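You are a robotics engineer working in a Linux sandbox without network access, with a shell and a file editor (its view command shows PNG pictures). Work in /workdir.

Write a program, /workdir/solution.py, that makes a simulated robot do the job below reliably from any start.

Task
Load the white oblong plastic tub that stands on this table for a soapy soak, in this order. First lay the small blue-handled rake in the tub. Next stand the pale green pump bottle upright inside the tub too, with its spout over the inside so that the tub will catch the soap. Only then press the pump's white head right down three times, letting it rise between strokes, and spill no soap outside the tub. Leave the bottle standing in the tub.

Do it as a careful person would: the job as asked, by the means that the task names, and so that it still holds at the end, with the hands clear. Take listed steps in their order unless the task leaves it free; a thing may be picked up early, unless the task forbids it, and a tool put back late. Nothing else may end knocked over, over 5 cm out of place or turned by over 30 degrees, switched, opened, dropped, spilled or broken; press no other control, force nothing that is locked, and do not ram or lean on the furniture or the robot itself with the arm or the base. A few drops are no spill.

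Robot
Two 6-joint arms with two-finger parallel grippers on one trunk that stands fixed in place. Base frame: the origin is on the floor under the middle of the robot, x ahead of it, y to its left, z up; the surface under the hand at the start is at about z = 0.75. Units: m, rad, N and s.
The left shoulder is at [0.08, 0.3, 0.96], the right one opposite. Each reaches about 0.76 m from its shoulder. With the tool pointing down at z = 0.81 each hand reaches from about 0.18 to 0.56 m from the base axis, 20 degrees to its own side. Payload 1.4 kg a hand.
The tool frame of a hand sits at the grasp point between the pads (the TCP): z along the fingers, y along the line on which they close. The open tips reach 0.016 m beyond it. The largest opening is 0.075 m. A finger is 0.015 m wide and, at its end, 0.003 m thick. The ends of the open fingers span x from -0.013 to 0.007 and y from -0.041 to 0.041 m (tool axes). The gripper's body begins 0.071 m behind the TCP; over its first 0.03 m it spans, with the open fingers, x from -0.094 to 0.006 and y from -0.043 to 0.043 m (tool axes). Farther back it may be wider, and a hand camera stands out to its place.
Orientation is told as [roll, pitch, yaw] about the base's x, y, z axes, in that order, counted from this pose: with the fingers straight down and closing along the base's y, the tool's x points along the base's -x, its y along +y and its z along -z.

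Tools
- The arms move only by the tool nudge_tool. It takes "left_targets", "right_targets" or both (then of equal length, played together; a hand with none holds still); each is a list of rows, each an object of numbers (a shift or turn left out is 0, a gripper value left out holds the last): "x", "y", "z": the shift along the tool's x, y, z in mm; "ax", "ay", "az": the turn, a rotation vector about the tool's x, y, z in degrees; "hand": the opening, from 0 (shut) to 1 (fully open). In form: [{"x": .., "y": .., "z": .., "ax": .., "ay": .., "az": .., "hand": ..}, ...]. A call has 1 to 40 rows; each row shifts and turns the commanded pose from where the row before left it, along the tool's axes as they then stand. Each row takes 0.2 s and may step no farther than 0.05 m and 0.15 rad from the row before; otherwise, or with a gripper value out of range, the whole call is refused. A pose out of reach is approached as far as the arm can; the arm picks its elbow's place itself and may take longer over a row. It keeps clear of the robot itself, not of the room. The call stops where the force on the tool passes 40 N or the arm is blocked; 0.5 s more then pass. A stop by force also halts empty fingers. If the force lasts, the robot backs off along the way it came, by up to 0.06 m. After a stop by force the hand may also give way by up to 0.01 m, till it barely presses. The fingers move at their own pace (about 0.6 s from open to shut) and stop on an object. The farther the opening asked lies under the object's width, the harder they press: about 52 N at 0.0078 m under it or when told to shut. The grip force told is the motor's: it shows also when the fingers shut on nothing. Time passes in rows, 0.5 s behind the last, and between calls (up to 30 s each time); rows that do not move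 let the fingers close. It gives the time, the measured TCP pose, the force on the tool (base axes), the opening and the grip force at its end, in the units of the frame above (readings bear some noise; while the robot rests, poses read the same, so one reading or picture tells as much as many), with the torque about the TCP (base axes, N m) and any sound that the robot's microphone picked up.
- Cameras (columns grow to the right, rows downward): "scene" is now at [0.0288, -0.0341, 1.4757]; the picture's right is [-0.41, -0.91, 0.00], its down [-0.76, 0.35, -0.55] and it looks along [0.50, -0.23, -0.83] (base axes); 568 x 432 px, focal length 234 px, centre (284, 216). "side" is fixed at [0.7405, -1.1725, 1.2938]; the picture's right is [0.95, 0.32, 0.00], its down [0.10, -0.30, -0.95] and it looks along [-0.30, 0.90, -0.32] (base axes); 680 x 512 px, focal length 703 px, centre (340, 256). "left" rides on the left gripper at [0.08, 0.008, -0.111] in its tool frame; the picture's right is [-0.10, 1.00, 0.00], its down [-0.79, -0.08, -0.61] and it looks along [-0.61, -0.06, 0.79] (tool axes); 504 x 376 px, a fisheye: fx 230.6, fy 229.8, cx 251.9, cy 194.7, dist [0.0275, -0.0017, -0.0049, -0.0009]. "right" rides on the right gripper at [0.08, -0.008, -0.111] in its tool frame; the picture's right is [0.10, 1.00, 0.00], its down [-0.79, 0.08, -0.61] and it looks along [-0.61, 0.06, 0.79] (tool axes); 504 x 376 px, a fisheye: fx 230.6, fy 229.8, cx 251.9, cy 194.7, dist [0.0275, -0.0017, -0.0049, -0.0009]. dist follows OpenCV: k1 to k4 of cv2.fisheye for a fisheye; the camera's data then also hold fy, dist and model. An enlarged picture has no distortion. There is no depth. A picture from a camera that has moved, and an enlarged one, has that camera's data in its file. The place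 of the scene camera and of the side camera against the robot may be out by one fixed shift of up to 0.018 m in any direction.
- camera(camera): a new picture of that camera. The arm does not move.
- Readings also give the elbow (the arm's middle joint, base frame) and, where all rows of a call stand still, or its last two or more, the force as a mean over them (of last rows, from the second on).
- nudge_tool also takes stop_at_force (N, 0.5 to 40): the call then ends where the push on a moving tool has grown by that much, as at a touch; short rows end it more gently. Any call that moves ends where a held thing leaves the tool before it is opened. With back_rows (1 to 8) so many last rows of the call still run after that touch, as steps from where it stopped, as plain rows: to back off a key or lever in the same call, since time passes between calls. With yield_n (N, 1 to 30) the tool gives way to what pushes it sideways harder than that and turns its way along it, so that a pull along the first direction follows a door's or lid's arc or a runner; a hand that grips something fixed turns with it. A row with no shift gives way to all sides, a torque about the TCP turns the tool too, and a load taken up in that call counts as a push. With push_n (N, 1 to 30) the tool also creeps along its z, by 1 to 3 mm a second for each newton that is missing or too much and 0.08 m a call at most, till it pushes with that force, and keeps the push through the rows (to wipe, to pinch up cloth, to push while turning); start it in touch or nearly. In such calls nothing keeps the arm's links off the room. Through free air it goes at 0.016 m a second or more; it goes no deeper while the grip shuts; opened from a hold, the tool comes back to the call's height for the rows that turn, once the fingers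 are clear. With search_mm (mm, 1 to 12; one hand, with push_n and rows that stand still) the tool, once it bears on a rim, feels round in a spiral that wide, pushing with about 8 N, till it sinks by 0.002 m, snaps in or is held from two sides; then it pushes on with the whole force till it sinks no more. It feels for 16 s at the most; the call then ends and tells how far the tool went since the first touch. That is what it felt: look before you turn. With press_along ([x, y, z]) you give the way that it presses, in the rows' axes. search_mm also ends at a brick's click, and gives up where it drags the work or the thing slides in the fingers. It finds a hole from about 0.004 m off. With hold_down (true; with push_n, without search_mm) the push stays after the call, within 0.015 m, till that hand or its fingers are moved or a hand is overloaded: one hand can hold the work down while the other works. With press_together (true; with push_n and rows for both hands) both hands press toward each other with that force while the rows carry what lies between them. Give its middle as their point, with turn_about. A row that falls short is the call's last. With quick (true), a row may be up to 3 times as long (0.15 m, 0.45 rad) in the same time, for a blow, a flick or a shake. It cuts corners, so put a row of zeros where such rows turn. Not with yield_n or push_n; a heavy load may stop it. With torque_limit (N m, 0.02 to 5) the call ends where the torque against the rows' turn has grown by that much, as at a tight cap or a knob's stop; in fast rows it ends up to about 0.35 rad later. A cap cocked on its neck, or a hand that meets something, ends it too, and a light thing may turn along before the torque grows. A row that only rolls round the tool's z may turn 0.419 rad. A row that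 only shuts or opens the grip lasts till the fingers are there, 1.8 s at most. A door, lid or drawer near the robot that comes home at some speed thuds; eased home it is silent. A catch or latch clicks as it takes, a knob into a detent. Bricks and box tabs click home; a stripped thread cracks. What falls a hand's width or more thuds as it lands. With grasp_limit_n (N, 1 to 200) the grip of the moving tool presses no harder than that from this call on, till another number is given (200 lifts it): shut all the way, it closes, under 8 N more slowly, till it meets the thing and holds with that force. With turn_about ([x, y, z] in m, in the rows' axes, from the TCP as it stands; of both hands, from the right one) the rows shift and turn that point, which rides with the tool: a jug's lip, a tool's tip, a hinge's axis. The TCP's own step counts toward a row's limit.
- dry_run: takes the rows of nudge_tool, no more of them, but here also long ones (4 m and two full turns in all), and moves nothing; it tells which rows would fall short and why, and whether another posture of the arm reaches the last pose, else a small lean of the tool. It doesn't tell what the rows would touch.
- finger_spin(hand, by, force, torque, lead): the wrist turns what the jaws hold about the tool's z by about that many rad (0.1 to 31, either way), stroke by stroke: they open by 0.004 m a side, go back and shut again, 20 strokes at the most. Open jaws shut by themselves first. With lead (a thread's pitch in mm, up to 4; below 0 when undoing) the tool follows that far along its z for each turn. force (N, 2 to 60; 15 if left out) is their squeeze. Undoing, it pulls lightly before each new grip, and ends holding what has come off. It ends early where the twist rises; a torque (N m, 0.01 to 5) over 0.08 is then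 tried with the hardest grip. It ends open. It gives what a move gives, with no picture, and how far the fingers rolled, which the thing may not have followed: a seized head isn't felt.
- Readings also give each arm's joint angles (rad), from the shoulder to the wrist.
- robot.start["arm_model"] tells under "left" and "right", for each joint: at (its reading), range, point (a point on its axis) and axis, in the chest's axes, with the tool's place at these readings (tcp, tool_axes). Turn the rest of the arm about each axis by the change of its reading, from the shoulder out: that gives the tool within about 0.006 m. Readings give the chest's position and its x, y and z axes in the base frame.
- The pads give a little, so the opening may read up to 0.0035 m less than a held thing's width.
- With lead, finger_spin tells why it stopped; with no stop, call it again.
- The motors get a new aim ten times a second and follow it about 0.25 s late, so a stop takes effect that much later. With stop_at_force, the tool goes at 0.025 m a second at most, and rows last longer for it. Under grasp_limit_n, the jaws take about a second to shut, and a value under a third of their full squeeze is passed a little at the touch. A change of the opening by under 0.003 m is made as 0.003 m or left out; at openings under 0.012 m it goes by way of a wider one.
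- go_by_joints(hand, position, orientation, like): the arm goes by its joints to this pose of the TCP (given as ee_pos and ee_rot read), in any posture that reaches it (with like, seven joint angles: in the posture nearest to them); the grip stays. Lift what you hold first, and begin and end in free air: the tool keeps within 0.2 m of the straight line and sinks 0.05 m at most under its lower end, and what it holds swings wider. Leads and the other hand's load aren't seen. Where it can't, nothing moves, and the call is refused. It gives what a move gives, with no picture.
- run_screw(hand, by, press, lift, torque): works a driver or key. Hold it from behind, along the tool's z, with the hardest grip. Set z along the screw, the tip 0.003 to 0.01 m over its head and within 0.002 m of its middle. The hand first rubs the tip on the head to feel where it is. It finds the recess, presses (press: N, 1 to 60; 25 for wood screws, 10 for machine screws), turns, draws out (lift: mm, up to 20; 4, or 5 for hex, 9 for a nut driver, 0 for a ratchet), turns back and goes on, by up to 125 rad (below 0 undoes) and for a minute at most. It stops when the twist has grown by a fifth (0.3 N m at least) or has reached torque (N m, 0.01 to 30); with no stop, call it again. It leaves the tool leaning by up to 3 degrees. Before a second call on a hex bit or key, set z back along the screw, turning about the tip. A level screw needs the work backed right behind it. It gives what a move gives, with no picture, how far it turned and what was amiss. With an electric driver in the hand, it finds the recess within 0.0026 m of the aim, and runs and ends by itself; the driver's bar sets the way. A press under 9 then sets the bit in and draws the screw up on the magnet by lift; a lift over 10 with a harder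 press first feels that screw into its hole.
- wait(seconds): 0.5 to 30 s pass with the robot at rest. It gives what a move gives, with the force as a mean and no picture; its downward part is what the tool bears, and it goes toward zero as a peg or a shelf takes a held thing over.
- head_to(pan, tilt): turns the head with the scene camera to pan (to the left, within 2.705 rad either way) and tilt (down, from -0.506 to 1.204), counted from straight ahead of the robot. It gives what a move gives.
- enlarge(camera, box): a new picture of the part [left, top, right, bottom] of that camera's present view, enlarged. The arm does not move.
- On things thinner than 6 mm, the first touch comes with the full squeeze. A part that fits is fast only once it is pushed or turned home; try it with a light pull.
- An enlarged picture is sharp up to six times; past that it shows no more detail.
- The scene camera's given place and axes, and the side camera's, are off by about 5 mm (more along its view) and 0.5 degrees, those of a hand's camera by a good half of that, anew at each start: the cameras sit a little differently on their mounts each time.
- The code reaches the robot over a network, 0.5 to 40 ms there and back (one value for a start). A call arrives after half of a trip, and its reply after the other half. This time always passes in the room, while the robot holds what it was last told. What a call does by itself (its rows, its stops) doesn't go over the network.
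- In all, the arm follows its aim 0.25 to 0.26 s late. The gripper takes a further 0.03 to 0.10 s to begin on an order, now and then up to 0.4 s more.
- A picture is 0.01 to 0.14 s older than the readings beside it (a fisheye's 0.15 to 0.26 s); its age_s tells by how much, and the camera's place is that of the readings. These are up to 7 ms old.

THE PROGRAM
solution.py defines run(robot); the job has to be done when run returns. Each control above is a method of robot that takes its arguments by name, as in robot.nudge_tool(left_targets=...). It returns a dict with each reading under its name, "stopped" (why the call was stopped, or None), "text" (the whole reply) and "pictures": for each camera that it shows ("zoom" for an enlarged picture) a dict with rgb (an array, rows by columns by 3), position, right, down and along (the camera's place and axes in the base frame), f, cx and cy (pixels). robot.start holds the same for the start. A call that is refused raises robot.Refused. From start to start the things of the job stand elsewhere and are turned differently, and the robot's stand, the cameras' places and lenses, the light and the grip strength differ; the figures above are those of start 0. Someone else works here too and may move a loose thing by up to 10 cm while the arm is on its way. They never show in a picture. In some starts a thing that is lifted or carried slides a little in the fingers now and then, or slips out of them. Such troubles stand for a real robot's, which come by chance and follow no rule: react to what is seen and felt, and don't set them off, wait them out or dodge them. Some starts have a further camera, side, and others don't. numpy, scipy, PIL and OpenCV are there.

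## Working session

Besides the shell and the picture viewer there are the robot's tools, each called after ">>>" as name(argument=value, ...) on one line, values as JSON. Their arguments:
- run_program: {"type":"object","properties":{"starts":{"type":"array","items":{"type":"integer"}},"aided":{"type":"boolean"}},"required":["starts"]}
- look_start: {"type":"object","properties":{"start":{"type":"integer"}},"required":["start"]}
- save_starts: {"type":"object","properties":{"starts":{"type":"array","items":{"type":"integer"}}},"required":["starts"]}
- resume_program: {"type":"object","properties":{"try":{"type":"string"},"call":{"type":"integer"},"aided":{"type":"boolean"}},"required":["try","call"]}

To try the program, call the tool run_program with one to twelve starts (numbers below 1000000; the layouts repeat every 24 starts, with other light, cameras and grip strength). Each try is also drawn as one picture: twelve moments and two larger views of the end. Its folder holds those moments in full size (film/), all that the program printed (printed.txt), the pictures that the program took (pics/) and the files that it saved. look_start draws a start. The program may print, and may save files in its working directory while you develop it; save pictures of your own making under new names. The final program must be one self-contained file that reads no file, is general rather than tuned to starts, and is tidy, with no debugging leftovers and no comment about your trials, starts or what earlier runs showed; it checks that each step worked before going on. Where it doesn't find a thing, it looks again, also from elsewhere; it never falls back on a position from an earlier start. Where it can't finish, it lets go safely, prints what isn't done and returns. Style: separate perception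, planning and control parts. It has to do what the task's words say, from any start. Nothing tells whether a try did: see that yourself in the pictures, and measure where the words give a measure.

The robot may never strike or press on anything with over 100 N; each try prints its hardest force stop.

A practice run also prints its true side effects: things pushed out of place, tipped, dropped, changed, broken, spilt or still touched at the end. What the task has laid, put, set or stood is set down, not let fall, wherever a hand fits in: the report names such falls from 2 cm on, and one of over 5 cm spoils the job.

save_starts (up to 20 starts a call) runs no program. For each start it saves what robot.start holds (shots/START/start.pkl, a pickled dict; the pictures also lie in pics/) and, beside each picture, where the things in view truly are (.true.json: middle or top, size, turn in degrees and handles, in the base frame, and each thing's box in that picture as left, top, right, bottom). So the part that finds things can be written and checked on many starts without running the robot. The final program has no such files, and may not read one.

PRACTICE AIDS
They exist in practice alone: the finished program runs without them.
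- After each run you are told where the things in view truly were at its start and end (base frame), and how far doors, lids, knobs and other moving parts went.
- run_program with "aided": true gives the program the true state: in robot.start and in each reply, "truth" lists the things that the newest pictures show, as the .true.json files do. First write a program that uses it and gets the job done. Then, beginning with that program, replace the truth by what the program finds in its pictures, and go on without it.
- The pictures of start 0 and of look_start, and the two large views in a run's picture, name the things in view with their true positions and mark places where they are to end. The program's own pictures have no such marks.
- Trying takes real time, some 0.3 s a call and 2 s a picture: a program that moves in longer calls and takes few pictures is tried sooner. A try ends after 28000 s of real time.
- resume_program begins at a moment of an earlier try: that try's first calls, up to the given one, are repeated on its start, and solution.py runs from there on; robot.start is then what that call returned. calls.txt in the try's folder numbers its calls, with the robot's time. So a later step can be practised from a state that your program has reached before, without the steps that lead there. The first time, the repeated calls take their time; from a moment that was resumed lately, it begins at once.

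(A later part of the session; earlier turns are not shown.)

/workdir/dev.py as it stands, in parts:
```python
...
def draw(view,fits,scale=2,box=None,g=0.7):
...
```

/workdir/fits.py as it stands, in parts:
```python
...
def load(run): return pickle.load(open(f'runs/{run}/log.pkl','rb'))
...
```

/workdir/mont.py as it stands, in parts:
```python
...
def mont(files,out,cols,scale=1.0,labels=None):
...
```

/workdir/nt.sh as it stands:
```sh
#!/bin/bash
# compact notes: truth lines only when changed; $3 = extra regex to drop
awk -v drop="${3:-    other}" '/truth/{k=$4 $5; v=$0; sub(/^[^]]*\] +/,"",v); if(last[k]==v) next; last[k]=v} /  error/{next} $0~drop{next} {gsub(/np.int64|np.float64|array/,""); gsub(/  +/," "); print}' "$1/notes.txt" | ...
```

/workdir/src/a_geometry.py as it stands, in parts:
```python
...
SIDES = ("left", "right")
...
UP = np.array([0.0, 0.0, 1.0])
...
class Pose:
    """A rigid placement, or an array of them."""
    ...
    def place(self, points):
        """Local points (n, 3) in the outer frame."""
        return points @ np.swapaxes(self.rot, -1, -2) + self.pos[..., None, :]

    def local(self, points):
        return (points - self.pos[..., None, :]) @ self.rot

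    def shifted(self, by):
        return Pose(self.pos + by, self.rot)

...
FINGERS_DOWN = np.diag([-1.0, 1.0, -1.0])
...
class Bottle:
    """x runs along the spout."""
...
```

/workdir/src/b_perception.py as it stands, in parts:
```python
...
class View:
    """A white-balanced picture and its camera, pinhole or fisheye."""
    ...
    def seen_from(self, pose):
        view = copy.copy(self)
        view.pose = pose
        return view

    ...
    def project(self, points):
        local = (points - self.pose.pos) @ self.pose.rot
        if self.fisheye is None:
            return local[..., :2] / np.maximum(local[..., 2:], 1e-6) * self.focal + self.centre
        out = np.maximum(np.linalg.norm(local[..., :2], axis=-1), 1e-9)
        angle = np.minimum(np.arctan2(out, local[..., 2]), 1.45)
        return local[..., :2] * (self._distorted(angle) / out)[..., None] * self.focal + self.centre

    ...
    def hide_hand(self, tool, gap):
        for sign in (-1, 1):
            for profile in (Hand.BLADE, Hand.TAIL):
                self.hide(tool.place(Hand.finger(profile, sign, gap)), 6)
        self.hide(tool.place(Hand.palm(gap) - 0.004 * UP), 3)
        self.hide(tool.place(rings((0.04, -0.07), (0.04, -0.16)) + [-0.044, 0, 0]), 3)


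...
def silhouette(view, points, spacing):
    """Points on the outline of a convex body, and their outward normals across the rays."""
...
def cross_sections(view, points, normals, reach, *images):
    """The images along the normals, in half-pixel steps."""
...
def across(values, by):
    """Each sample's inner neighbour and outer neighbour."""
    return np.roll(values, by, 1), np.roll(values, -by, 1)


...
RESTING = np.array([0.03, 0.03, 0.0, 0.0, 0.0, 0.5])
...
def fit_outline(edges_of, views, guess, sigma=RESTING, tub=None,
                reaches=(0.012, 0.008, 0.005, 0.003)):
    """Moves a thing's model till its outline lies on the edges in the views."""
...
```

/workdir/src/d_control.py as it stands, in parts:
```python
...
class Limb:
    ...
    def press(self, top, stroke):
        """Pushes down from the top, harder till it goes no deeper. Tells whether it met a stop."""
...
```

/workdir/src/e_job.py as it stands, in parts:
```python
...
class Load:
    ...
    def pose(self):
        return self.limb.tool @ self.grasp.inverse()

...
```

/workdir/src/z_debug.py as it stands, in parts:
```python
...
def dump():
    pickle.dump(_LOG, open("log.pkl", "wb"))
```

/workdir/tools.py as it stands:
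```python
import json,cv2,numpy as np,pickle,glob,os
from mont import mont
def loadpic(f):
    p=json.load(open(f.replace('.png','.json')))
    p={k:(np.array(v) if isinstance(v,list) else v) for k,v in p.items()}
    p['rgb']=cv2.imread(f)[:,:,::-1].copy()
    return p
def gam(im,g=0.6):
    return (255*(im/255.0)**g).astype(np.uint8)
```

```bash
cd /workdir && ./nt.sh runs/011_start23 200 '    other|way |risen|look |refit' | awk '/press/{f=1} f' | head -60; echo; for d in runs/009* runs/010* runs/011*; do echo $d $(grep '] press' $d/notes.txt | head -3 | sed 's/.*press//; s/  */ /g' | tr '\n' '|'); done
```

```text
[142 182.8] press 14.0 [ -4.9 -2.3 -16.7] [-1. -0.4 15.7]
[143 184.7] press 19.0 [ -4.7 -2.4 -18.7] [-2.6 -1.7 21.1]
[144 186.7] press 24.0 [ -6.2 -2.6 -27.2] [-4.9 -2.9 26.1]
[145 186.7] truth pump 0.013
[146 189.7] UPSET the fingers have missed the pump
[154 195.1] survey {'tub': '(0.4363,-0.0727,0.7500 y-0.4 t0.0)', 'rake': '(0.3626,-0.0595,0.7540 y-1.4 t0.0)', 'bottle': '(0.5015,-0.0852,0.7540 y177.8 t0.0)'} missing []
[162 210.9] press 14.0 [ -3.3 -3.1 -16.1] [-3.7 -2.9 14.4]
[163 212.9] press 19.0 [ -2.7 -3.5 -18.2] [-3.2 -1.8 21.3]
[164 214.8] press 24.0 [ -4.3 -3.9 -26.8] [-3.1 -0.9 26.7]
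[165 214.8] truth g rake [0.384, -0.054, 0.761] -1.0 0 [0.754, 0.768]
[165 214.8] truth bottle [0.502, -0.08, 0.817] -91.0 0 [0.754, 0.881]
[166 217.8] UPSET the fingers have missed the pump
[174 223.2] survey {'tub': '(0.4364,-0.0727,0.7500 y-0.4 t0.0)', 'rake': '(0.3627,-0.0594,0.7540 y-1.4 t0.0)', 'bottle': '(0.5016,-0.0851,0.7540 y176.5 t0.0)'} missing []
[182 239.4] press 14.0 [ -1.4 -2.4 -16.2] [-1.4 -0.4 14.7]
[183 241.4] press 19.0 [ -1.9 -2.5 -18.5] [-2.6 -2.3 20.9]
[184 243.3] press 24.0 [ -3. -2.9 -26.6] [-3.5 -1.2 26.2]
[185 244.9] STOPPED stopped in row 6 (right hand): the arm was blocked (hand on something outside); the commanded pose is now the measured one time_s: 244.9
left_ee_pos: [0.2811, 0.5293, 0.9826]
left_ee_rot: [0.003, -0.213, 0.81]
left_wrist_force: [0.2, 0.0, 0.0]
left_torque: [-0.03, 0.0, 0.02]
left_finger_gap: 0.0653
left_finger_force: 0.1
left_joint angles: [-0.801, 0.147, 0.0, 1.642, 1.14, 1.576, 0.007]
left_elbow: [0.1011, 0.3421, 1.221]
right_ee_pos: [0.5012, -0.0726, 0.9421]
right_ee_rot: [0.009, -0.42, 0.419]
right_wrist_force: [-
[185 244.9] UPSET the right arm was stopped: stopped in row 6 (right hand): the arm was blocked (hand on something outside); the commanded pose is now the measured one
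[188 250.5] truth bottle [0.494, -0.078, 0.817] -85.0 0 [0.754, 0.881]
[193 250.5] survey {'tub': '(0.4365,-0.0726,0.7500 y-0.4 t0.0)', 'rake': '(0.3629,-0.0594,0.7540 y-1.3 t0.0)', 'bottle': '(0.4939,-0.0834,0.7540 y-177.6 t0.0)'} missing []
[195 258.0] resync [ 4.1 1.4 19.1] 2.5
[202 267.7] press 14.0 [ -4.1 -1.7 -16.9] [-2.8 -1.1 14.5]
[203 269.6] press 19.0 [ -4.7 -1.2 -19.6] [-1.5 -0.7 21.8]
[204 271.6] press 24.0 [ -5.6 -1. -27.1] [-3.9 -1.7 25.8]
[205 271.6] truth ng tub [0.437, -0.067, 0.787] -1.0 0 [0.75, 0.825]
[206 274.4] UPSET the fingers have missed the pump
[214 279.8] survey {'tub': '(0.4367,-0.0725,0.7500 y-0.4 t0.0)', 'rake': '(0.3630,-0.0594,0.7540 y-1.4 t0.0)', 'bottle': '(0.4945,-0.0832,0.7540 y-177.0 t0.0)'} missing []
[224 297.3] press 14.0 [ -2.4 -0.9 -16.6] [-2.2 -2. 15.6]
[225 299.2] press 19.0 [ -3.4 -0.6 -19.4] [-1.8 0. 22. ]
[226 301.2] press 24.0 [ -4.1 -1.3 -26.8] [-5.9 -2.6 26.8]
[227 301.2] truth bottle [0.495, -0.078, 0.817] -85.0 0 [0.754, 0.881]
[228 304.0] UPSET the fingers have missed the pump
[236 309.4] survey {'tub': '(0.4368,-0.0725,0.7500 y-0.4 t0.0)', 'rake': '(0.3631,-0.0593,0.7540 y-1.4 t0.0)', 'bottle': '(0.4949,-0.0832,0.7540 y-176.9 t0.0)'} missing []
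[244 325.4] press 14.0 [ -0.5 0.5 -15.7] [-1.8 -0.7 15.6]
[245 327.3] press 19.0 [ -0.6 0.6 -18. ] [-2.5 -1.8 21.5]
[246 329.2] press 24.0 [ -2.1 0.1 -26.3] [-4.8 -2.5 25.1]
[247 330.9] STOPPED stopped in row 6 (right hand): the arm was blocked (hand on something outside); the commanded pose is now the measured one time_s: 330.9
left_ee_pos: [0.281, 0.5294, 0.9826]
left_ee_rot: [0.005, -0.213, 0.81]
left_wrist_force: [-0.2, -0.3, 0.0]
left_torque: [0.0, 0.01, 0.01]
left_finger_gap: 0.0653
left_finger_force: 0.1
left_joint angles: [-0.803, 0.147, 0.0, 1.642, 1.14, 1.578, 0.007]
left_elbow: [0.1011, 0.3421, 1.221]
right_ee_pos: [0.4928, -0.0683, 0.942]
right_ee_rot: [0.01, -0.42, 0.436]
right_wrist_force: [-2.
[247 330.9] UPSET the right arm was stopped: stopped in row 6 (right hand): the arm was blocked (hand on something outside); the commanded pose is now the measured one

runs/009_start0 14.0 [ -3.5 -1.2 -14.9] [ 2.4 0.7 14.9]| 19.0 [ -3.8 -1.3 -15.8] [ 0.3 -0.2 18.5]| 14.0 [ -1.8 -0.5 -15.1] [ 0.8 -0.1 14.9]|
runs/010_start10 14.0 [ -4.7 -4.2 -17.8] [-1.3 -0.1 14.1]| 19.0 [ -5.1 -3.8 -19. ] [-1.3 -0.5 17.4]| 14.0 [ -5.2 -3.1 -17.8] [-2.1 -1.8 12.4]|
runs/010_start11 14.0 [ -3. -1.7 -17.2] [-4.9 -1.8 10.5]| 19.0 [ -2.8 -1.8 -17.7] [-0.7 1.1 19. ]| 14.0 [ -2.8 -2.1 -17.2] [ 0.8 0.2 13. ]|
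runs/010_start12 14.0 [ -2.9 -2.3 -14.2] [ 2.2 1.2 15.8]| 19.0 [ -2.8 -2.2 -14.6] [ 0. -0.5 19.4]| 14.0 [ -3.6 -2.8 -14.2] [ 2.7 2.3 16.2]|
runs/010_start13 14.0 [ -0.9 0.3 -13.4] [ 2.5 0.5 14.7]| 19.0 [ -1. 0.3 -14.3] [ 1.8 0.2 20.1]| 14.0 [ -1.5 0.1 -13.5] [ 2.5 1.2 16.8]|
runs/010_start14 14.0 [ -2.5 -0.2 -15.1] [-2.6 -1.7 12.5]| 19.0 [ -2.3 -0.4 -15.6] [-1. 0.4 19. ]| 14.0 [ -1. -0.3 -15.2] [-1. 0. 13.1]|
runs/010_start15 14.0 [ -2.5 -0.9 -12.3] [ 1.7 0.7 16.3]| 19.0 [ -2.5 -1.2 -13. ] [-3. -1.5 17.9]| 14.0 [ -2.2 0.1 -12.8] [ 1.8 0.6 14.5]|
runs/010_start16 14.0 [ -4.2 -2.4 -15. ] [ 0.7 0.2 15.5]| 19.0 [ -4.6 -2.2 -16. ] [-2.1 -1.4 18.9]| 14.0 [ -5.9 -2. -15.5] [ 0.7 0.6 15. ]|
runs/010_start17 14.0 [ -3. -0.9 -15.4] [ 1.4 0.1 14.9]| 19.0 [ -3.3 -1.2 -16. ] [-3. -0.6 15.4]| 14.0 [ -5. -1.3 -15.7] [ 2.1 0.9 13.9]|
runs/010_start3 14.0 [ 1.6 0.4 -2.4] [-2.7 -0.9 16.6]| 19.0 [ 6.7 8.9 -3.3] [-0.4 0.7 22.2]| 14.0 [ 1.6 6.5 -2.7] [-0.1 1.5 18.5]|
runs/010_start5 14.0 [ -3. 0.2 -13.2] [-0.2 0.5 15.4]| 19.0 [ -3.1 0.1 -14.1] [-2.5 0. 17.7]| 14.0 [ -2.6 0.8 -13.3] [ 1.9 1.2 15.4]|
runs/010_start8 14.0 [ -4.2 -0.5 -19. ] [-1. -0.7 12.6]| 19.0 [ -4.2 -0.5 -20. ] [-1.1 -1. 16.4]| 14.0 [ -5.7 -1. -20.1] [-3.5 -1.2 12. ]|
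runs/010_start9 14.0 [ -1.7 -0.1 -13.9] [-0.2 1.5 14.6]| 19.0 [ -1.7 -0. -14.5] [-3. -0.8 19.6]| 14.0 [ -3.5 -3.8 -14.2] [-0.5 0.1 15.7]|
runs/011_start18 14.0 [ -4. -2.7 -12.9] [ 1.9 0.1 15.5]| 19.0 [ -4.4 -2.2 -13.4] [ 0.2 -0.3 19.9]| 14.0 [ -4.2 -1.2 -13.2] [ 0.3 0.1 14.3]|
runs/011_start19 14.0 [ -2.1 -0.8 -12.8] [-0.3 -0.4 15.3]| 19.0 [ -2.3 -0.9 -13.8] [-0.5 -1. 20.2]| 14.0 [ -3.5 -1.7 -13.1] [ 0.6 0.3 15.5]|
runs/011_start20 14.0 [ -2.3 -1.9 -11.1] [ 1. 1.3 15.9]| 19.0 [ -2.4 -2. -11.6] [-2.5 -0.5 19.3]| 14.0 [ -2.4 -1.1 -11.3] [-0.6 0.4 15.8]|
runs/011_start21 14.0 [ -2.7 -1.7 -12.1] [-3.8 -1.2 15.2]| 19.0 [ -3. -1.1 -13. ] [-1.4 0.3 20.9]| 14.0 [ -2.9 -0.9 -11.8] [-4.2 -0.6 14. ]|
runs/011_start22 14.0 [ -2.8 -1.9 -15.8] [-1.6 -0.7 12.7]| 19.0 [ -3. -1.6 -16.9] [-1.3 -2.7 17.4]| 14.0 [ -2.4 -2.3 -15.4] [ 1.6 1.1 14.6]|
runs/011_start23 14.0 [ -4.9 -2.3 -16.7] [-1. -0.4 15.7]| 19.0 [ -4.7 -2.4 -18.7] [-2.6 -1.7 21.1]| 24.0 [ -6.2 -2.6 -27.2] [-4.9 -2.9 26.1]|
runs/011_start25 14.0 [ -1.9 -0.4 -12.3] [ 1.9 0.5 16.9]| 19.0 [ -1.8 -1. -12.9] [-3. -0.3 20. ]| 14.0 [ -1.7 -0.6 -12.8] [ 0.6 0.5 16.3]|
runs/011_start26 14.0 [ -3.2 -0.6 -15.7] [ 1.3 0.6 13.3]| 19.0 [ -3.2 -1.1 -16.4] [ 0.6 0.5 18.4]| 14.0 [ -4.5 0. -16. ] [-0.5 -0.2 12.7]|
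runs/011_start27 14.0 [ -1.9 -1.2 -12.8] [ 1.9 0.6 15.5]| 19.0 [ -1.9 -1.2 -13.3] [ 0.2 -0.7 20.7]| 14.0 [ -1.5 -1.1 -13. ] [-0.2 -0.1 14.9]|
runs/011_start28 14.0 [-1.1 1.1 -7.5] [ 2.5 -0.3 15.5]| 19.0 [-1.3 1.8 -7.5] [-1.9 -1.3 18.9]| 14.0 [-1.4 -1.2 -7.8] [ 2.7 -1.5 16.8]|
runs/011_start30 14.0 [ -2.4 1. -13.9] [ 1.5 0.8 15.8]| 19.0 [ -2.8 1.3 -14.6] [-0.8 -0.1 19.2]| 14.0 [ -3.4 -0.7 -14.1] [ 1.3 -0.1 15.3]|
runs/011_start31 14.0 [ -4.4 -1.1 -17.9] [ 1.6 1.2 13.9]| 19.0 [ -4.6 -1.5 -18.8] [-0.4 0. 16.9]| 14.0 [ -4.9 -1.4 -17.6] [ 0.6 0.3 12. ]|
```

```bash
cd /workdir && ls runs/011_start23/pics | sed -n 60,100p; cat mont.py; sed -n 135,150p runs/011_start23/calls.txt | cut -c1-250
```

```text
083_left.png
085_left.json
085_left.png
099_left.json
099_left.png
103_scene.json
103_scene.png
104_zoom.json
104_zoom.png
105_zoom.json
105_zoom.png
106_zoom.json
106_zoom.png
107_zoom.json
107_zoom.png
108_zoom.json
108_zoom.png
112_right.json
112_right.png
114_right.json
114_right.png
117_right.json
117_right.png
123_right.json
123_right.png
126_right.json
126_right.png
128_right.json
128_right.png
134_right.json
134_right.png
146_right.json
146_right.png
150_scene.json
150_scene.png
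151_zoom.json
151_zoom.png
152_zoom.json
152_zoom.png
153_zoom.json
153_zoom.png
import sys,cv2,numpy as np
def mont(files,out,cols,scale=1.0,labels=None):
    ims=[cv2.imread(f) if isinstance(f,str) else f for f in files]
    h=max(i.shape[0] for i in ims);w=max(i.shape[1] for i in ims)
    rows=(len(ims)+cols-1)//cols
    M=np.zeros((rows*h,cols*w,3),np.uint8)
    for k,i in enumerate(ims):
        i=i.copy()
        if labels: cv2.putText(i,str(labels[k]),(5,20),0,0.6,(0,255,255),1)
        M[k//cols*h:k//cols*h+i.shape[0],k%cols*w:k%cols*w+i.shape[1]]=i
    if scale!=1: M=cv2.resize(M,None,fx=scale,fy=scale,interpolation=cv2.INTER_AREA if scale<1 else cv2.INTER_CUBIC)
    cv2.imwrite(out,M)
if __name__=='__main__':
    mont(sys.argv[4:],sys.argv[1],int(sys.argv[2]),float(sys.argv[3]),[f.split('/')[-1] for f in sys.argv[4:]])
135 171.6 s camera
136 173.7 s nudge_tool
137 173.7 s camera
138 175.4 s nudge_tool
139 176.3 s nudge_tool
140 177.2 s nudge_tool
141 177.3 s camera
142 182.8 s nudge_tool
143 184.7 s nudge_tool
144 186.7 s nudge_tool
145 186.7 s camera
146 189.7 s nudge_tool
147 190.7 s wait
148 195.1 s nudge_tool
149 195.1 s camera
150 195.2 s enlarge
```

```bash
cd /workdir && python mont.py v/a.png 2 1.6 runs/011_start23/pics/134_right.png runs/011_start23/pics/146_right.png; python - <<'E'
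import pickle,numpy as np
L=pickle.load(open('runs/011_start23/log.pkl','rb'))
for e in L:
    if e['kind']=='call' and 140<=e['n']<=147:
        r=e['reply']; print(e['n'],e['control'],r.get('right_ee_pos'),r.get('right_ee_rot'),r.get('right_joint angles'),r.get('right_wrist_force'),r.get('right_torque'))
E
```

```text
140 nudge_tool [0.4986, -0.0712, 0.9565] [0.019, -0.443, 0.424] [0.478, 0.649, 0.0, 1.073, 0.974, 1.574, 0.049] [1.0, 0.0, -1.0] [0.05, 0.0, 0.01]
141 camera None None None None None
142 nudge_tool [0.4946, -0.0729, 0.9311] [0.018, -0.415, 0.421] [0.478, 0.656, 0.0, 1.155, 0.913, 1.576, 0.052] [-1.0, -0.4, 15.7] [-0.09, 0.17, 0.06]
143 nudge_tool [0.4948, -0.073, 0.9291] [0.017, -0.405, 0.42] [0.478, 0.668, 0.0, 1.141, 0.925, 1.576, 0.052] [-2.6, -1.7, 21.1] [-0.12, 0.23, 0.02]
144 nudge_tool [0.4933, -0.0732, 0.9206] [0.016, -0.375, 0.423] [0.48, 0.698, 0.0, 1.121, 0.948, 1.576, 0.052] [-4.9, -2.9, 26.1] [-0.08, 0.19, -0.01]
145 camera None None None None None
146 nudge_tool [0.4998, -0.0707, 0.9585] [0.017, -0.444, 0.419] [0.478, 0.66, 0.0, 1.051, 0.99, 1.58, 0.052] [-1.9, -1.9, -1.9] [-0.02, -0.05, -0.02]
147 wait [0.4999, -0.0707, 0.9586] [0.017, -0.444, 0.419] [0.478, 0.66, 0.0, 1.051, 0.99, 1.58, 0.052] [-2.6, -1.4, -2.6] [0.03, -0.01, 0.0]
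```

View /workdir/v/a.png

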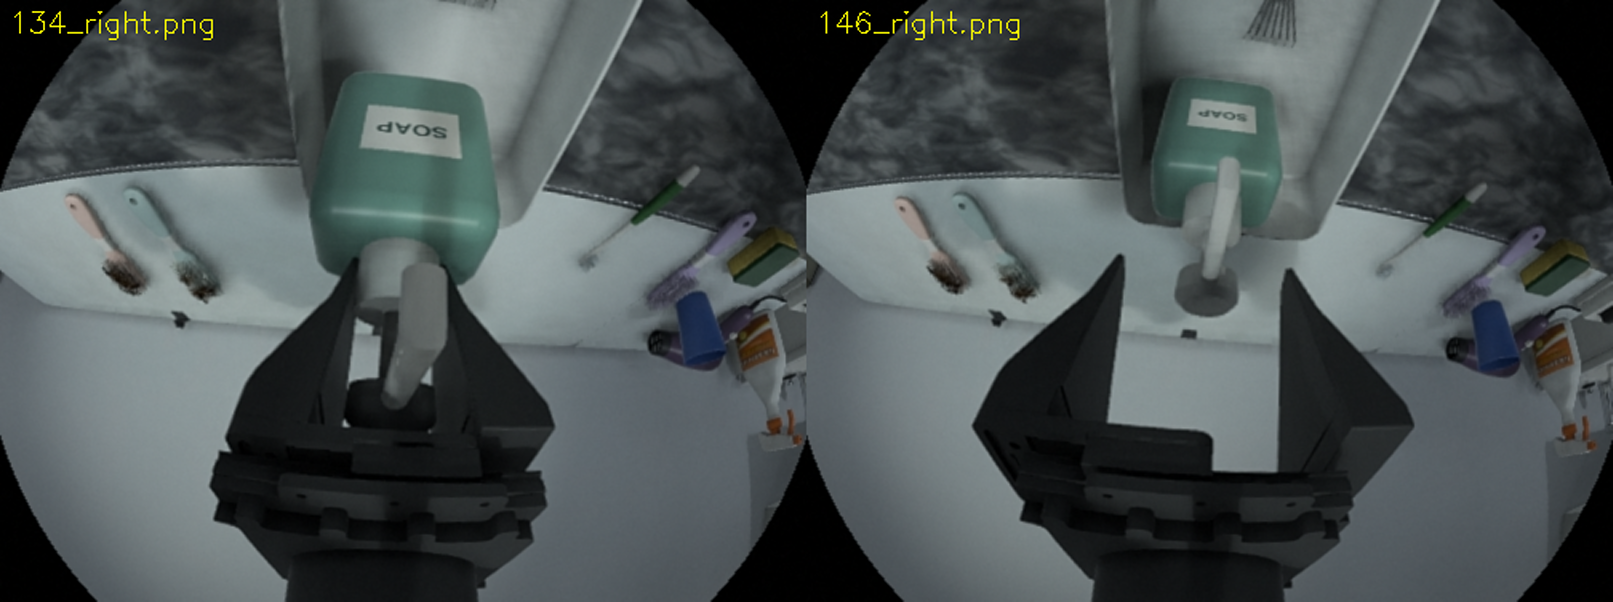

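```bash
cd /workdir && ls runs/011_start23/pics/*right.png | sed -n 12,30p | tr '\n' ' '; F=$(ls runs/011_start23/pics/*right.png | awk -F/ '{split($NF,a,"_"); if(a[1]+0>150) print}' | head -4); python mont.py v/a.png 2 1.4 $F
```

```text
runs/011_start23/pics/165_right.png runs/011_start23/pics/170_right.png runs/011_start23/pics/183_right.png runs/011_start23/pics/185_right.png runs/011_start23/pics/188_right.png runs/011_start23/pics/192_right.png runs/011_start23/pics/205_right.png runs/011_start23/pics/207_right.png runs/011_start23/pics/209_right.png runs/011_start23/pics/225_right.png runs/011_start23/pics/227_right.png runs/011_start23/pics/230_right.png runs/011_start23/pics/235_right.png runs/011_start23/pics/247_right.png runs/011_start23/pics/249_right.png runs/011_start23/pics/253_right.png runs/011_start23/pics/258_right.png runs/011_start23/pics/270_right.png runs/011_start23/pics/272_right.png 
```

View /workdir/v/a.png

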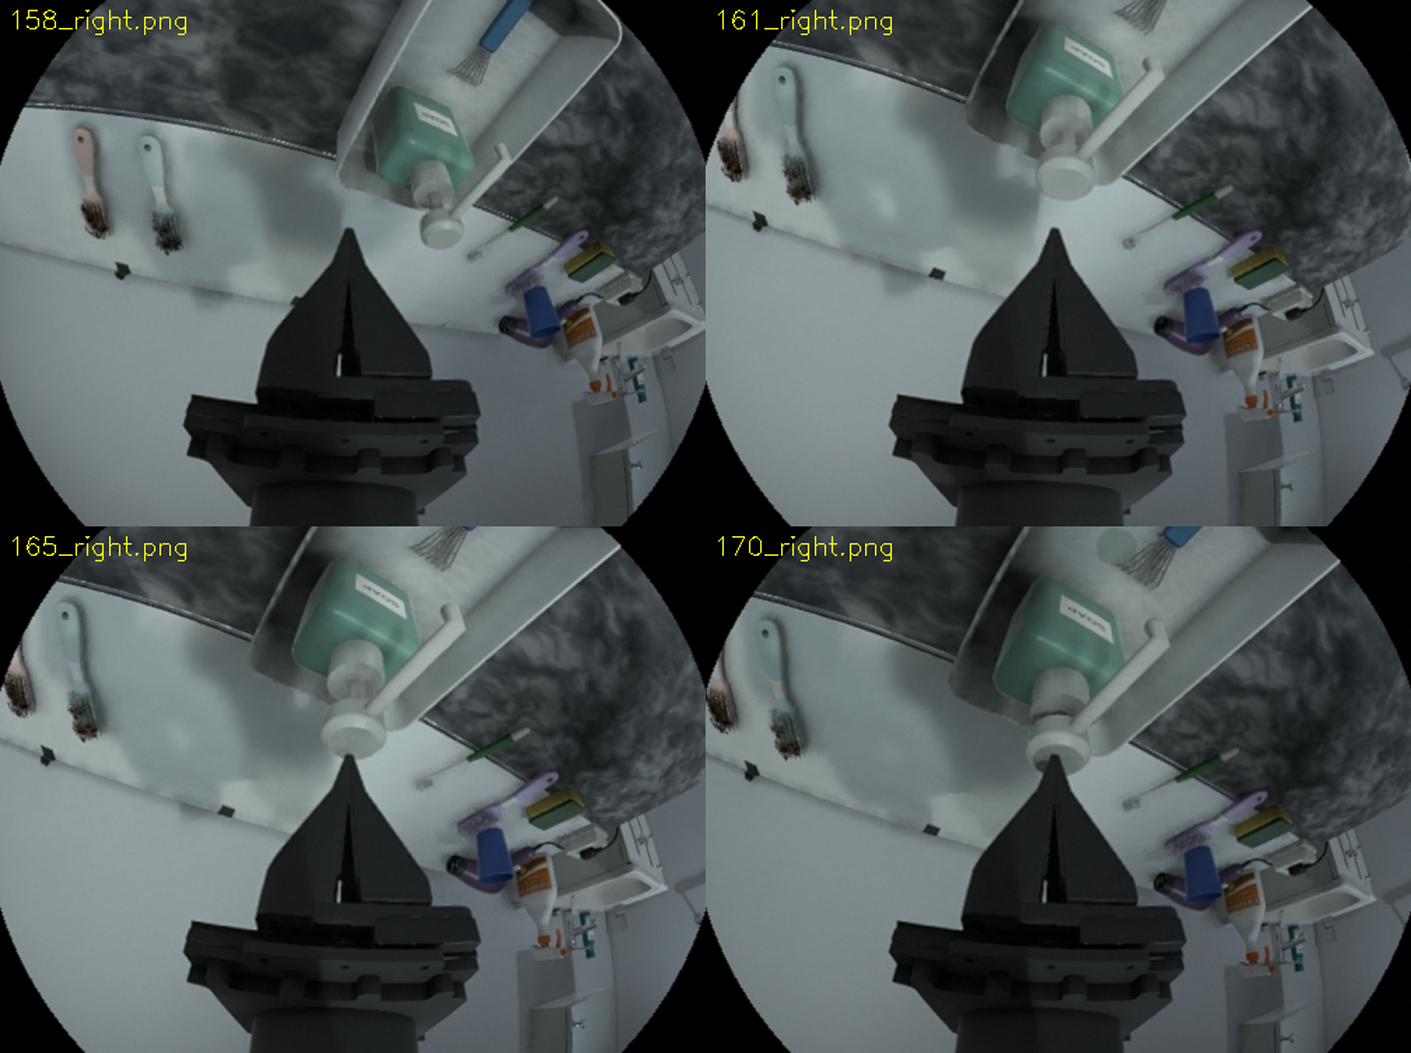

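```bash
cd /workdir && cat dev.py fits.py | head -80; cat runs/011_start23/pics/170_right.json | head -c 600
```

```text
import glob,os
for f in sorted(glob.glob('/workdir/src/[a-e]_*.py')): exec(compile(open(f).read(),f,'exec'))
from tools import *
def draw(view,fits,scale=2,box=None,g=0.7):
    im=cv2.resize(gam(np.clip(view.rgb,0,255)[:,:,::-1]*(0.6+0.4*view.usable[...,None]),g),None,fx=scale,fy=scale,interpolation=cv2.INTER_CUBIC)
    allp=[]
    for f in fits:
        if f is None: continue
        e=f.edges
        for u,m,fo in zip((view.project(e.points)+0.5)*scale-0.5,e.matched,e.found):
            cv2.circle(im,(int(round(u[0])),int(round(u[1]))),1,(0,255,0) if m else((0,200,255) if fo else (0,0,255)),-1);allp.append(u)
    if box=='auto' and allp:
        a=np.array(allp);l,t=np.maximum(a.min(0)-50,0).astype(int);r,b=(a.max(0)+50).astype(int);im=im[t:b,l:r]
    return im
def tr(truth,name):
    t=[x for x in truth if x['name']==name and 'centre' in x]
    if not t:
        t=[x for x in truth if x['name']==name and 'top' in x]
        return Pose.level(*t[0]['top'][:2],t[0]['top'][2]-0.003,np.radians(t[0]['yaw'])) if t else None
    t=t[0];yaw=np.radians(t['yaw'])
    if 'bottle' in name: return Pose.level(*t['centre'][:2],t['foot_top_z'][0],yaw-np.pi/2)
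    if 'rake' in name: return Pose.level(*t['centre'][:2],t['foot_top_z'][0],yaw)@Pose([-0.02,0,0])
    return Pose.level(*t['centre'][:2],t['foot_top_z'][0],yaw)
RK,TB,BT='brush-cleaning rake','soaking tub','refill pump bottle'
def ps(p): return 'None' if p is None else f"({p.pos[0]:.4f},{p.pos[1]:.4f},{p.pos[2]:.4f} y{np.degrees(p.yaw):.1f} t{np.degrees(p.tilt):.1f})"
def note(*a): pass
def keep(*a): pass
show=ps
from dev import *
import sys
def load(run): return pickle.load(open(f'runs/{run}/log.pkl','rb'))
def view_of(l):
    v=View.__new__(View);vars(v).update(l['view']);v.pose=Pose(*l['cam']);v.rgb=l['rgb'].astype(np.float32)+0.5;v.grey=v.rgb.mean(2);v.usable=l['usable'].astype(np.float32);return v
def fit_of(l): return None if l['pose'] is None else Fit(Pose(*l['pose']),Edges(**l['edges']))
if __name__=='__main__':
    ims=[];lab=[]
    for a in sys.argv[1:]:
        run,ns=a.split(':');L=load(run)
        for n in map(int,ns.split(',')):
            ls=[l for l in L if l['kind']=='fit' and l['n']==n]
            ims.append(draw(view_of(ls[0]),[fit_of(l) for l in ls],1.5 if ls[0]['rgb'].shape[1]<520 else 756/ls[0]['rgb'].shape[1]));lab.append(f'{run} {n}')
    mont(ims,'v/a.png',2 if len(ims)<5 else 3,1 if len(ims)<5 else 0.7,lab)
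{"position": [0.3915, -0.1291, 0.9941], "right": [-0.4975, 0.8673, -0.0213], "down": [0.4343, 0.2703, 0.8593], "along": [0.751, 0.4182, -0.5111], "f": 230.6, "cx": 251.9, "cy": 194.7, "fy": 229.8, "dist": [0.0275, -0.0017, -0.0049, -0.0009], "model": "fisheye", "age_s": 0.206}
```

```bash
cd /workdir && cat > t10.py <<'E'
from fits import *
import json,glob,sys
def pic(f):
    p=json.load(open(f[:-4]+'.json')); p['rgb']=cv2.imread(f)[:,:,::-1]; return p
def cases(run,limit=6):
    L=load(run); out=[]
    for side in SIDES:
        files=sorted(glob.glob(f'runs/{run}/pics/*_{side}.png'),key=lambda f:int(os.path.basename(f).split('_')[0]))
        files=[f for f in files if not os.path.basename(f).startswith('000')]
        calls=[l for l in L if l['kind']=='call' and l['control']=='camera' and l['arguments']['camera']==side]
        R={};reads={}
        for l in L:
            if l['kind']=='call': R.update(l['reply']); reads[l['n']]=dict(R)
        assert len(files)==len(calls),(len(files),len(calls))
        last=None
        for f,c in zip(files,calls):
            r=reads[c['n']]
            if r[side+'_finger_gap']>0.002: continue
            read=Pose(r[side+'_ee_pos'],Rotation.from_euler('xyz',r[side+'_ee_rot']).as_matrix()@FINGERS_DOWN)
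            ks=[l for l in L if l['kind']=='fit' and l['n']==c['n'] and l['tag']=='refit bottle']
            tub=[l for l in L if l['kind']=='fit' and l['n']<=c['n'] and l['tag']=='refit tub']
            tub=Pose(*tub[-1]['pose'])
            pump=[t.get('now') for t in c['reply'].get('truth',[]) if t['name']=="refill bottle's pump"]
            v=View(pic(f)); v.hide_hand(read,0.0)
            if ks:
                true=Pose(*ks[0]['cam']); last=(true.pos-v.pose.pos,v.pose.rot.T@true.rot,Pose(*ks[0]['pose']))
                out.append(('up',c['n'],v.seen_from(true),last[2],tub,pump))
            elif last and r[side+'_wrist_force'][2]>8:
                out.append(('down',c['n'],v.seen_from(Pose(v.pose.pos+last[0],v.pose.rot@last[1])),last[2],tub,pump))
    return [o for o in out if o[0]=='up'][:limit]+[o for o in out if o[0]=='down'][:3]
if __name__=='__main__':
    runs=[os.path.basename(d) for d in sorted(glob.glob('runs/009*')+glob.glob('runs/01[01]*')) if 'start3' not in d or 'start3' in d and d[-1]!='3']
    C={r:cases(r) for r in runs}
    import pickle
    pickle.dump({r:[(a,n,{k:(x if k!='pose' else (np.array(x.pos),np.array(x.rot))) for k,x in vars(v).items()},(np.array(p.pos),np.array(p.rot)),(np.array(t.pos),np.array(t.rot)),pu) for a,n,v,p,t,pu in cs] for r,cs in C.items()},open('/tmp/press.pkl','wb'))
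    print({r:len(c) for r,c in C.items()})
E
python t10.py
```

```text
{'009_start0': 7, '010_start10': 7, '010_start11': 7, '010_start12': 7, '010_start13': 7, '010_start14': 7, '010_start15': 7, '010_start16': 7, '010_start17': 7, '010_start5': 7, '010_start8': 7, '010_start9': 7, '011_start18': 7, '011_start19': 7, '011_start20': 7, '011_start21': 7, '011_start22': 7, '011_start23': 9, '011_start25': 7, '011_start26': 7, '011_start27': 7, '011_start28': 7, '011_start30': 7, '011_start31': 7}
```

```bash
cd /workdir && cat > t11.py <<'E'
from dev import *
import pickle,sys
C=pickle.load(open('/tmp/press.pkl','rb'))
def mk(d):
    v=View.__new__(View);vars(v).update(d);v.pose=Pose(*d['pose']);return v
SWAYING=np.array([0.02,0.02,0.02,0.05,0.05,0.1])
def spout_body():
    a,b=Bottle.SPOUT; ang=np.linspace(0,2*np.pi,16,endpoint=False)
    ring=Bottle.SPOUT_RADIUS*np.stack([0*ang,np.cos(ang),np.sin(ang)],-1)
    return np.concatenate([a+0.25*(b-a)+ring,b+ring])
SP=spout_body()
def evidence(view,pose):
    log=np.log(view.grey+5)
    out=[]
    for body,other in ((Bottle.HEAD,Bottle.spout_distance),(SP,Bottle.neck_distance)):
        points,normals=silhouette(view,pose.place(body),0.002)
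        keep=other(pose.local(points))>0.002
        points,normals=points[keep],normals[keep]
        offsets,usable,grey=cross_sections(view,points,normals,0.0015,log)
        mid=np.abs(offsets)<0.0015
        slope=np.abs(np.subtract(*across(grey,2)))[:,mid].max(1)
        out.append(np.sqrt(np.minimum(slope,0.15))[usable[:,mid].all(1)])
    return np.concatenate(out).mean()
D=np.arange(-0.006,0.0221,0.001)
ims=[];lab=[]
for r,cs in C.items():
    s=r[4:]+' '
    for kind,n,v,p,t,pu in cs:
        v=mk(v);p=Pose(*p);t=Pose(*t)
        fit=fit_outline(bottle_edges,[v],p,SWAYING if kind=='down' else RESTING,t)
        e=np.array([evidence(v,fit.pose.shifted(-d*UP)) for d in D])
        up,dn=e[np.abs(D)<0.0035].max(),e[np.abs(D-0.013)<0.0035].max()
        s+=f'{kind[0]}{1000*D[e.argmax()]:.0f}({up/dn:.2f}) '
        if kind=='down' and len(ims)<12 and (not lab or lab[-1].split()[0]!=r):
            im=draw(v,[fit],2)
            for body in (Bottle.HEAD,SP):
                pts,_=silhouette(v,fit.pose.shifted(-D[e.argmax()]*UP).place(body),0.003)
                for u in (v.project(pts)+.5)*2-.5: cv2.circle(im,(int(round(u[0])),int(round(u[1]))),1,(255,0,255),-1)
            ims.append(im[0:420,330:730]);lab.append(f'{r} {n}')
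    print(s)
mont(ims,'v/a.png',4,1,lab)
E
python t11.py
```

```text
start0 u-1(1.29) u-1(1.23) u-1(1.27) u-1(1.25) d8(0.89) d9(0.88) d7(0.91) 
start10 u-5(1.29) u0(1.21) u-1(1.26) u-3(1.26) d9(0.98) d9(0.94) d8(0.95) 
start11 u-2(1.28) u-4(1.39) u-2(1.43) u-3(1.36) d0(1.05) d-2(1.06) d2(1.12) 
start12 u-6(1.15) u-5(1.21) u-5(1.19) u-5(1.22) d11(0.91) d10(0.87) d9(0.89) 
start13 u4(1.23) u3(1.20) u4(1.25) u3(1.18) d14(0.79) d13(0.78) d12(0.79) 
start14 u-3(1.40) u-1(1.35) u-3(1.30) u-1(1.34) d9(0.84) d12(0.81) d9(0.82) 
start15 u-4(1.34) u-4(1.33) u-5(1.30) u-5(1.31) d-1(1.03) d-3(1.01) d7(0.88) 
start16 u-2(1.26) u-4(1.26) u-1(1.23) u1(1.22) d13(0.97) d-2(1.01) d13(0.99) 
start17 u0(1.31) u-2(1.24) u-6(1.29) u-1(1.26) d-2(1.01) d3(1.01) d13(1.00) 
start5 u-3(1.27) u1(1.28) u1(1.24) u0(1.25) d9(0.81) d9(0.79) d8(0.81) 
start8 u-4(1.22) u-5(1.23) u-3(1.17) u-4(1.16) d12(0.89) d12(0.93) d13(0.95) 
start9 u1(1.23) u0(1.24) u-1(1.21) u-1(1.20) d-3(1.07) d-5(1.04) d-5(1.05) 
start18 u-6(1.32) u2(1.15) u2(1.12) u2(1.15) d3(1.02) d2(1.07) d3(1.05) 
start19 u-3(1.26) u-2(1.20) u0(1.19) u-2(1.19) d10(0.84) d8(0.86) d12(0.88) 
start20 u0(1.23) u1(1.19) u1(1.14) u1(1.14) d13(0.95) d13(0.95) d14(0.96) 
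start21 u-1(1.15) u1(1.11) u1(1.07) u1(1.08) d6(0.84) d6(0.84) d5(0.86) 
start22 u-4(1.36) u1(1.17) u-3(1.18) u-3(1.17) d12(0.95) d11(0.91) d10(0.93) 
start23 u1(1.23) u-2(1.26) u2(1.20) u0(1.27) u1(1.24) u0(1.28) d17(0.79) d7(0.90) d1(1.08) 
start25 u-6(1.29) u-4(1.32) u-2(1.28) u-4(1.27) d9(0.97) d11(0.99) d9(0.97) 
start26 u-5(1.44) u-4(1.30) u-4(1.23) u-5(1.22) d7(0.96) d13(0.95) d8(0.94) 
start27 u-5(1.21) u-6(1.09) u-6(1.08) u-6(1.06) d11(1.00) d4(1.01) d9(1.00) 
start28 u-3(1.34) u-4(1.30) u-1(1.18) u-1(1.35) d9(0.97) d12(0.96) d13(0.95) 
start30 u2(1.24) u-6(1.14) u-6(1.16) u-6(1.15) d3(1.05) d2(1.01) d3(1.01) 
start31 u0(1.15) u-4(1.23) u-6(1.22) u-6(1.20) d2(1.04) d3(1.00) d4(0.99) 
```

View /workdir/v/a.png

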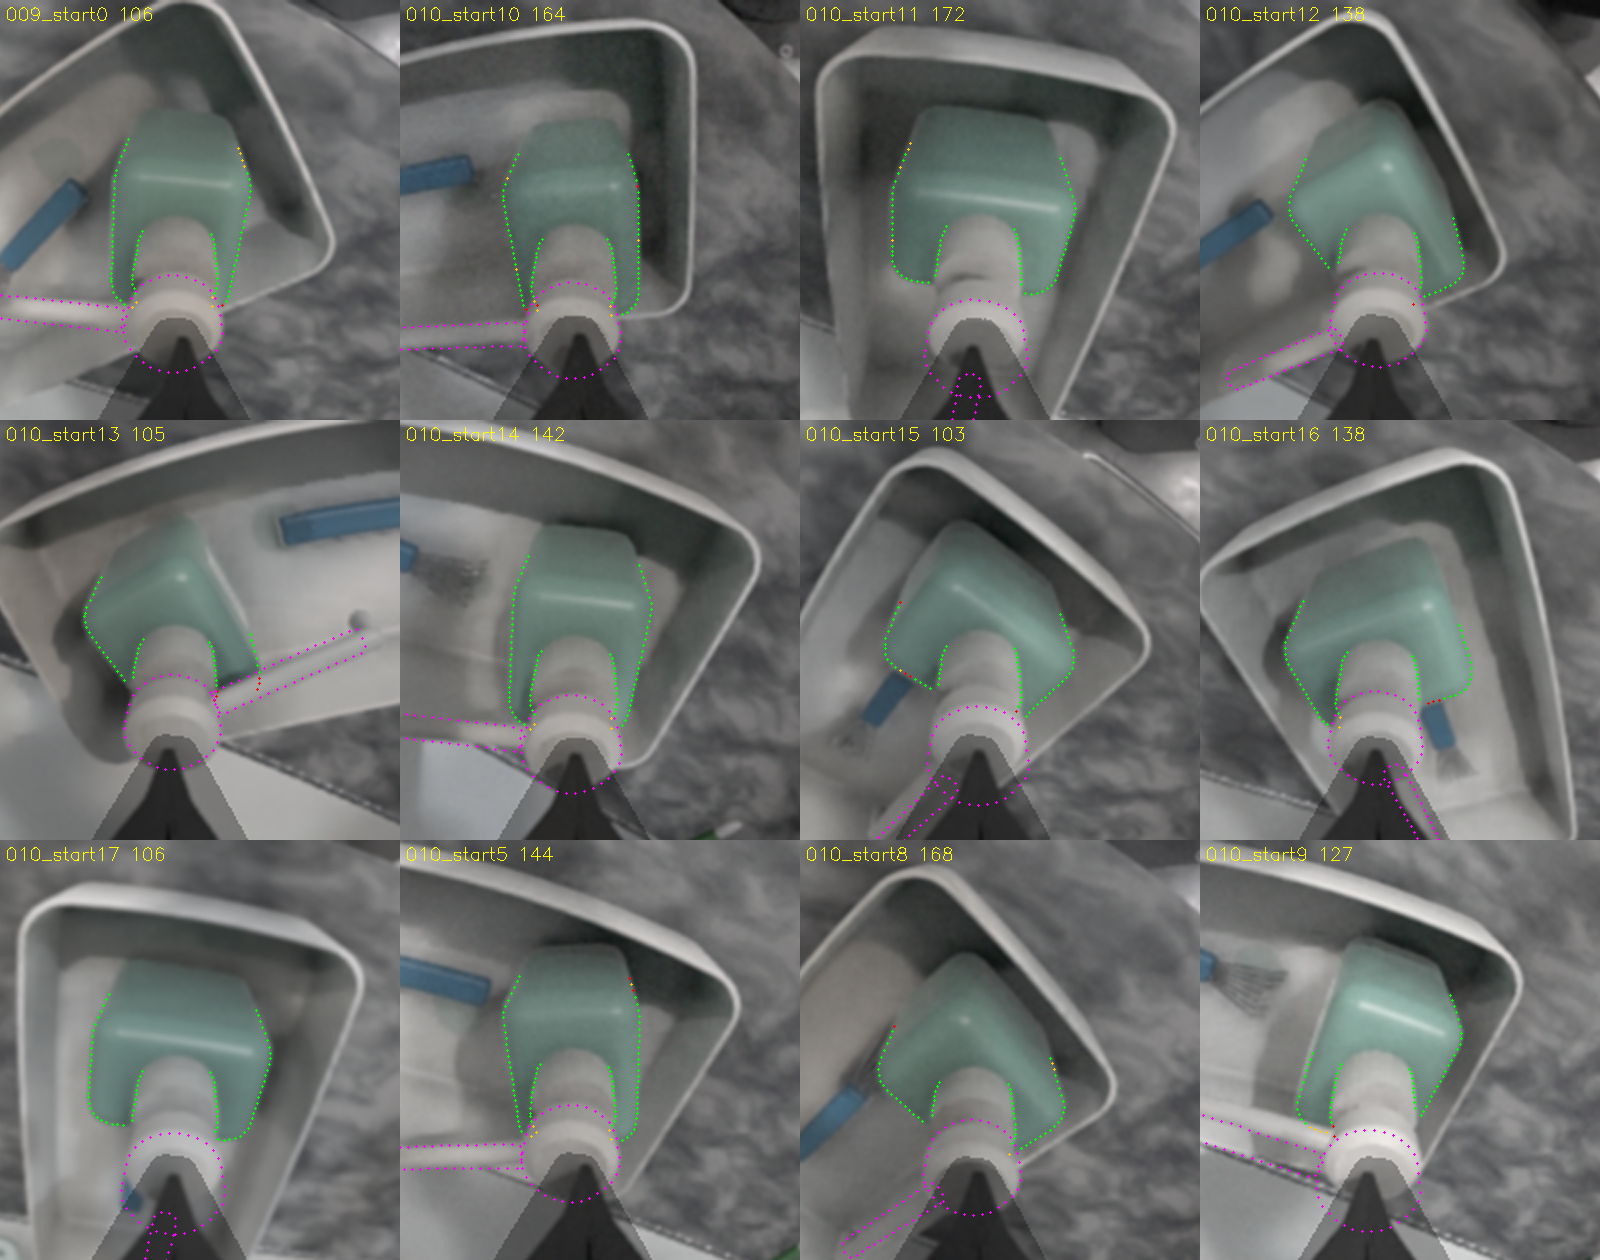

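```bash
cd /workdir && python - <<'E'
import pickle,numpy as np
L=[e for e in pickle.load(open('runs/011_start23/log.pkl','rb')) if e['kind']=='call']
k=0
for i,e in enumerate(L):
    r=e['reply']
    if r.get('stopped'):
        k+=1
        if k>7: break
        for f in L[i-2:i+1]:
            rr=f['reply']
            if f['control']!='nudge_tool': continue
            rows=f['arguments'].get('right_targets') or f['arguments'].get('left_targets')
            tot=np.sum([[x.get(c,0) for c in ('x','y','z','ax','ay','az')] for x in rows],0)
            print(f['n'],len(rows),tot.round(0),rr['right_ee_pos'],rr['right_ee_rot'][1],rr['right_wrist_force'],(rr.get('stopped') or '')[:20])
        print()
E
sed -i 's/for body,other in ((Bottle.HEAD,Bottle.spout_distance),(SP,Bottle.neck_distance)):/for body,other in ((Bottle.HEAD,Bottle.spout_distance),):/' t11.py; python t11.py | sed 's/[ud]-\?[0-9]*(/ /g; s/)//g'
```

```text
183 7 [17. -1. 20.  0.  5. -0.] [0.4985, -0.0729, 0.9289] -0.413 [-2.6, -2.3, 20.9] 
184 7 [15. -1. 21.  0.  5. -0.] [0.4974, -0.0733, 0.9208] -0.384 [-3.5, -1.2, 26.2] 
185 7 [14. -1. 22.  0.  5. -0.] [0.5012, -0.0726, 0.9421] -0.42 [-1.8, -1.0, 7.0] stopped in row 6 (ri

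245 7 [17. -1. 19.  0.  5. -0.] [0.4905, -0.0683, 0.9291] -0.417 [-2.5, -1.8, 21.5] 
246 7 [15. -1. 21.  0.  5. -0.] [0.489, -0.0688, 0.9208] -0.386 [-4.8, -2.5, 25.1] 
247 7 [14. -1. 22.  0.  5. -0.] [0.4928, -0.0683, 0.942] -0.42 [-2.5, -1.7, 5.7] stopped in row 6 (ri

357 7 [17. -1. 19.  0.  5. -0.] [0.4808, -0.0697, 0.9289] -0.414 [-2.1, -0.7, 21.0] 
358 7 [16. -1. 20.  0.  5. -0.] [0.4795, -0.0702, 0.9214] -0.382 [-4.1, -2.2, 25.4] 
359 7 [14. -1. 21.  0.  5. -0.] [0.4827, -0.0701, 0.9418] -0.419 [-3.4, -1.6, 6.0] stopped in row 6 (ri

377 6 [12. -1. 18.  0.  4. -0.] [0.4747, -0.0701, 0.9284] -0.314 [-1.5, -1.7, 20.0] 
378 6 [11. -1. 19.  0.  4. -0.] [0.4733, -0.0704, 0.9254] -0.293 [-0.9, -1.2, 26.3] 
379 6 [10. -1. 19.  0.  4. -0.] [0.4752, -0.0697, 0.9401] -0.311 [0.3, -2.0, 5.9] stopped in row 6 (ri

421 6 [10. -1. 19.  0.  4. -0.] [0.4654, -0.0696, 0.9191] -0.272 [-1.7, -1.5, 29.9] 
423 11 [ -75.    4. -128.   -2.  -22.    0.] [0.4675, -0.0704, 0.9402] -0.312 [-0.9, -1.1, 5.9] stopped in row 1 (ri

start0  1.42  1.28  1.33  1.33  1.02  1.03  1.05 
start10  1.37  1.22  1.28  1.26  1.07  1.03  1.05 
start11  1.26  1.34  1.36  1.28  1.05  1.06  1.12 
start12  1.36  1.21  1.20  1.22  0.98  0.97  0.99 
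start13  1.32  1.26  1.26  1.23  0.91  0.92  0.94 
start14  1.47  1.40  1.35  1.37  1.04  1.01  1.01 
start15  1.30  1.22  1.22  1.20  1.06  1.03  0.98 
start16  1.23  1.08  1.08  1.10  0.97  1.01  0.99 
start17  1.30  1.24  1.26  1.26  1.01  1.01  1.00 
start5  1.30  1.25  1.18  1.27  0.96  0.96  0.95 
start8  1.34  1.29  1.23  1.19  0.90  0.92  0.94 
start9  1.37  1.33  1.30  1.28  1.07  1.03  1.03 
start18  1.27  1.15  1.12  1.15  1.02  1.07  1.05 
start19  1.41  1.26  1.24  1.24  0.97  1.02  1.01 
start20  1.22  1.16  1.14  1.14  0.95  0.95  0.96 
start21  1.45  1.33  1.28  1.31  0.66  0.65  0.66 
start22  1.33  1.19  1.22  1.21  1.09  1.06  1.07 
start23  1.34  1.42  1.33  1.52  1.38  1.51  0.94  0.91  1.01 
start25  1.18  1.26  1.17  1.20  0.99  1.00  0.99 
start26  1.42  1.35  1.25  1.23  1.00  0.96  0.98 
start27  1.36  1.19  1.19  1.17  1.00  1.04  1.01 
start28  1.33  1.20  1.15  1.21  0.97  0.96  0.95 
start30  1.22  1.14  1.15  1.13  1.05  1.01  1.01 
start31  1.13  1.18  1.18  1.16  1.04  1.00  0.99 
```

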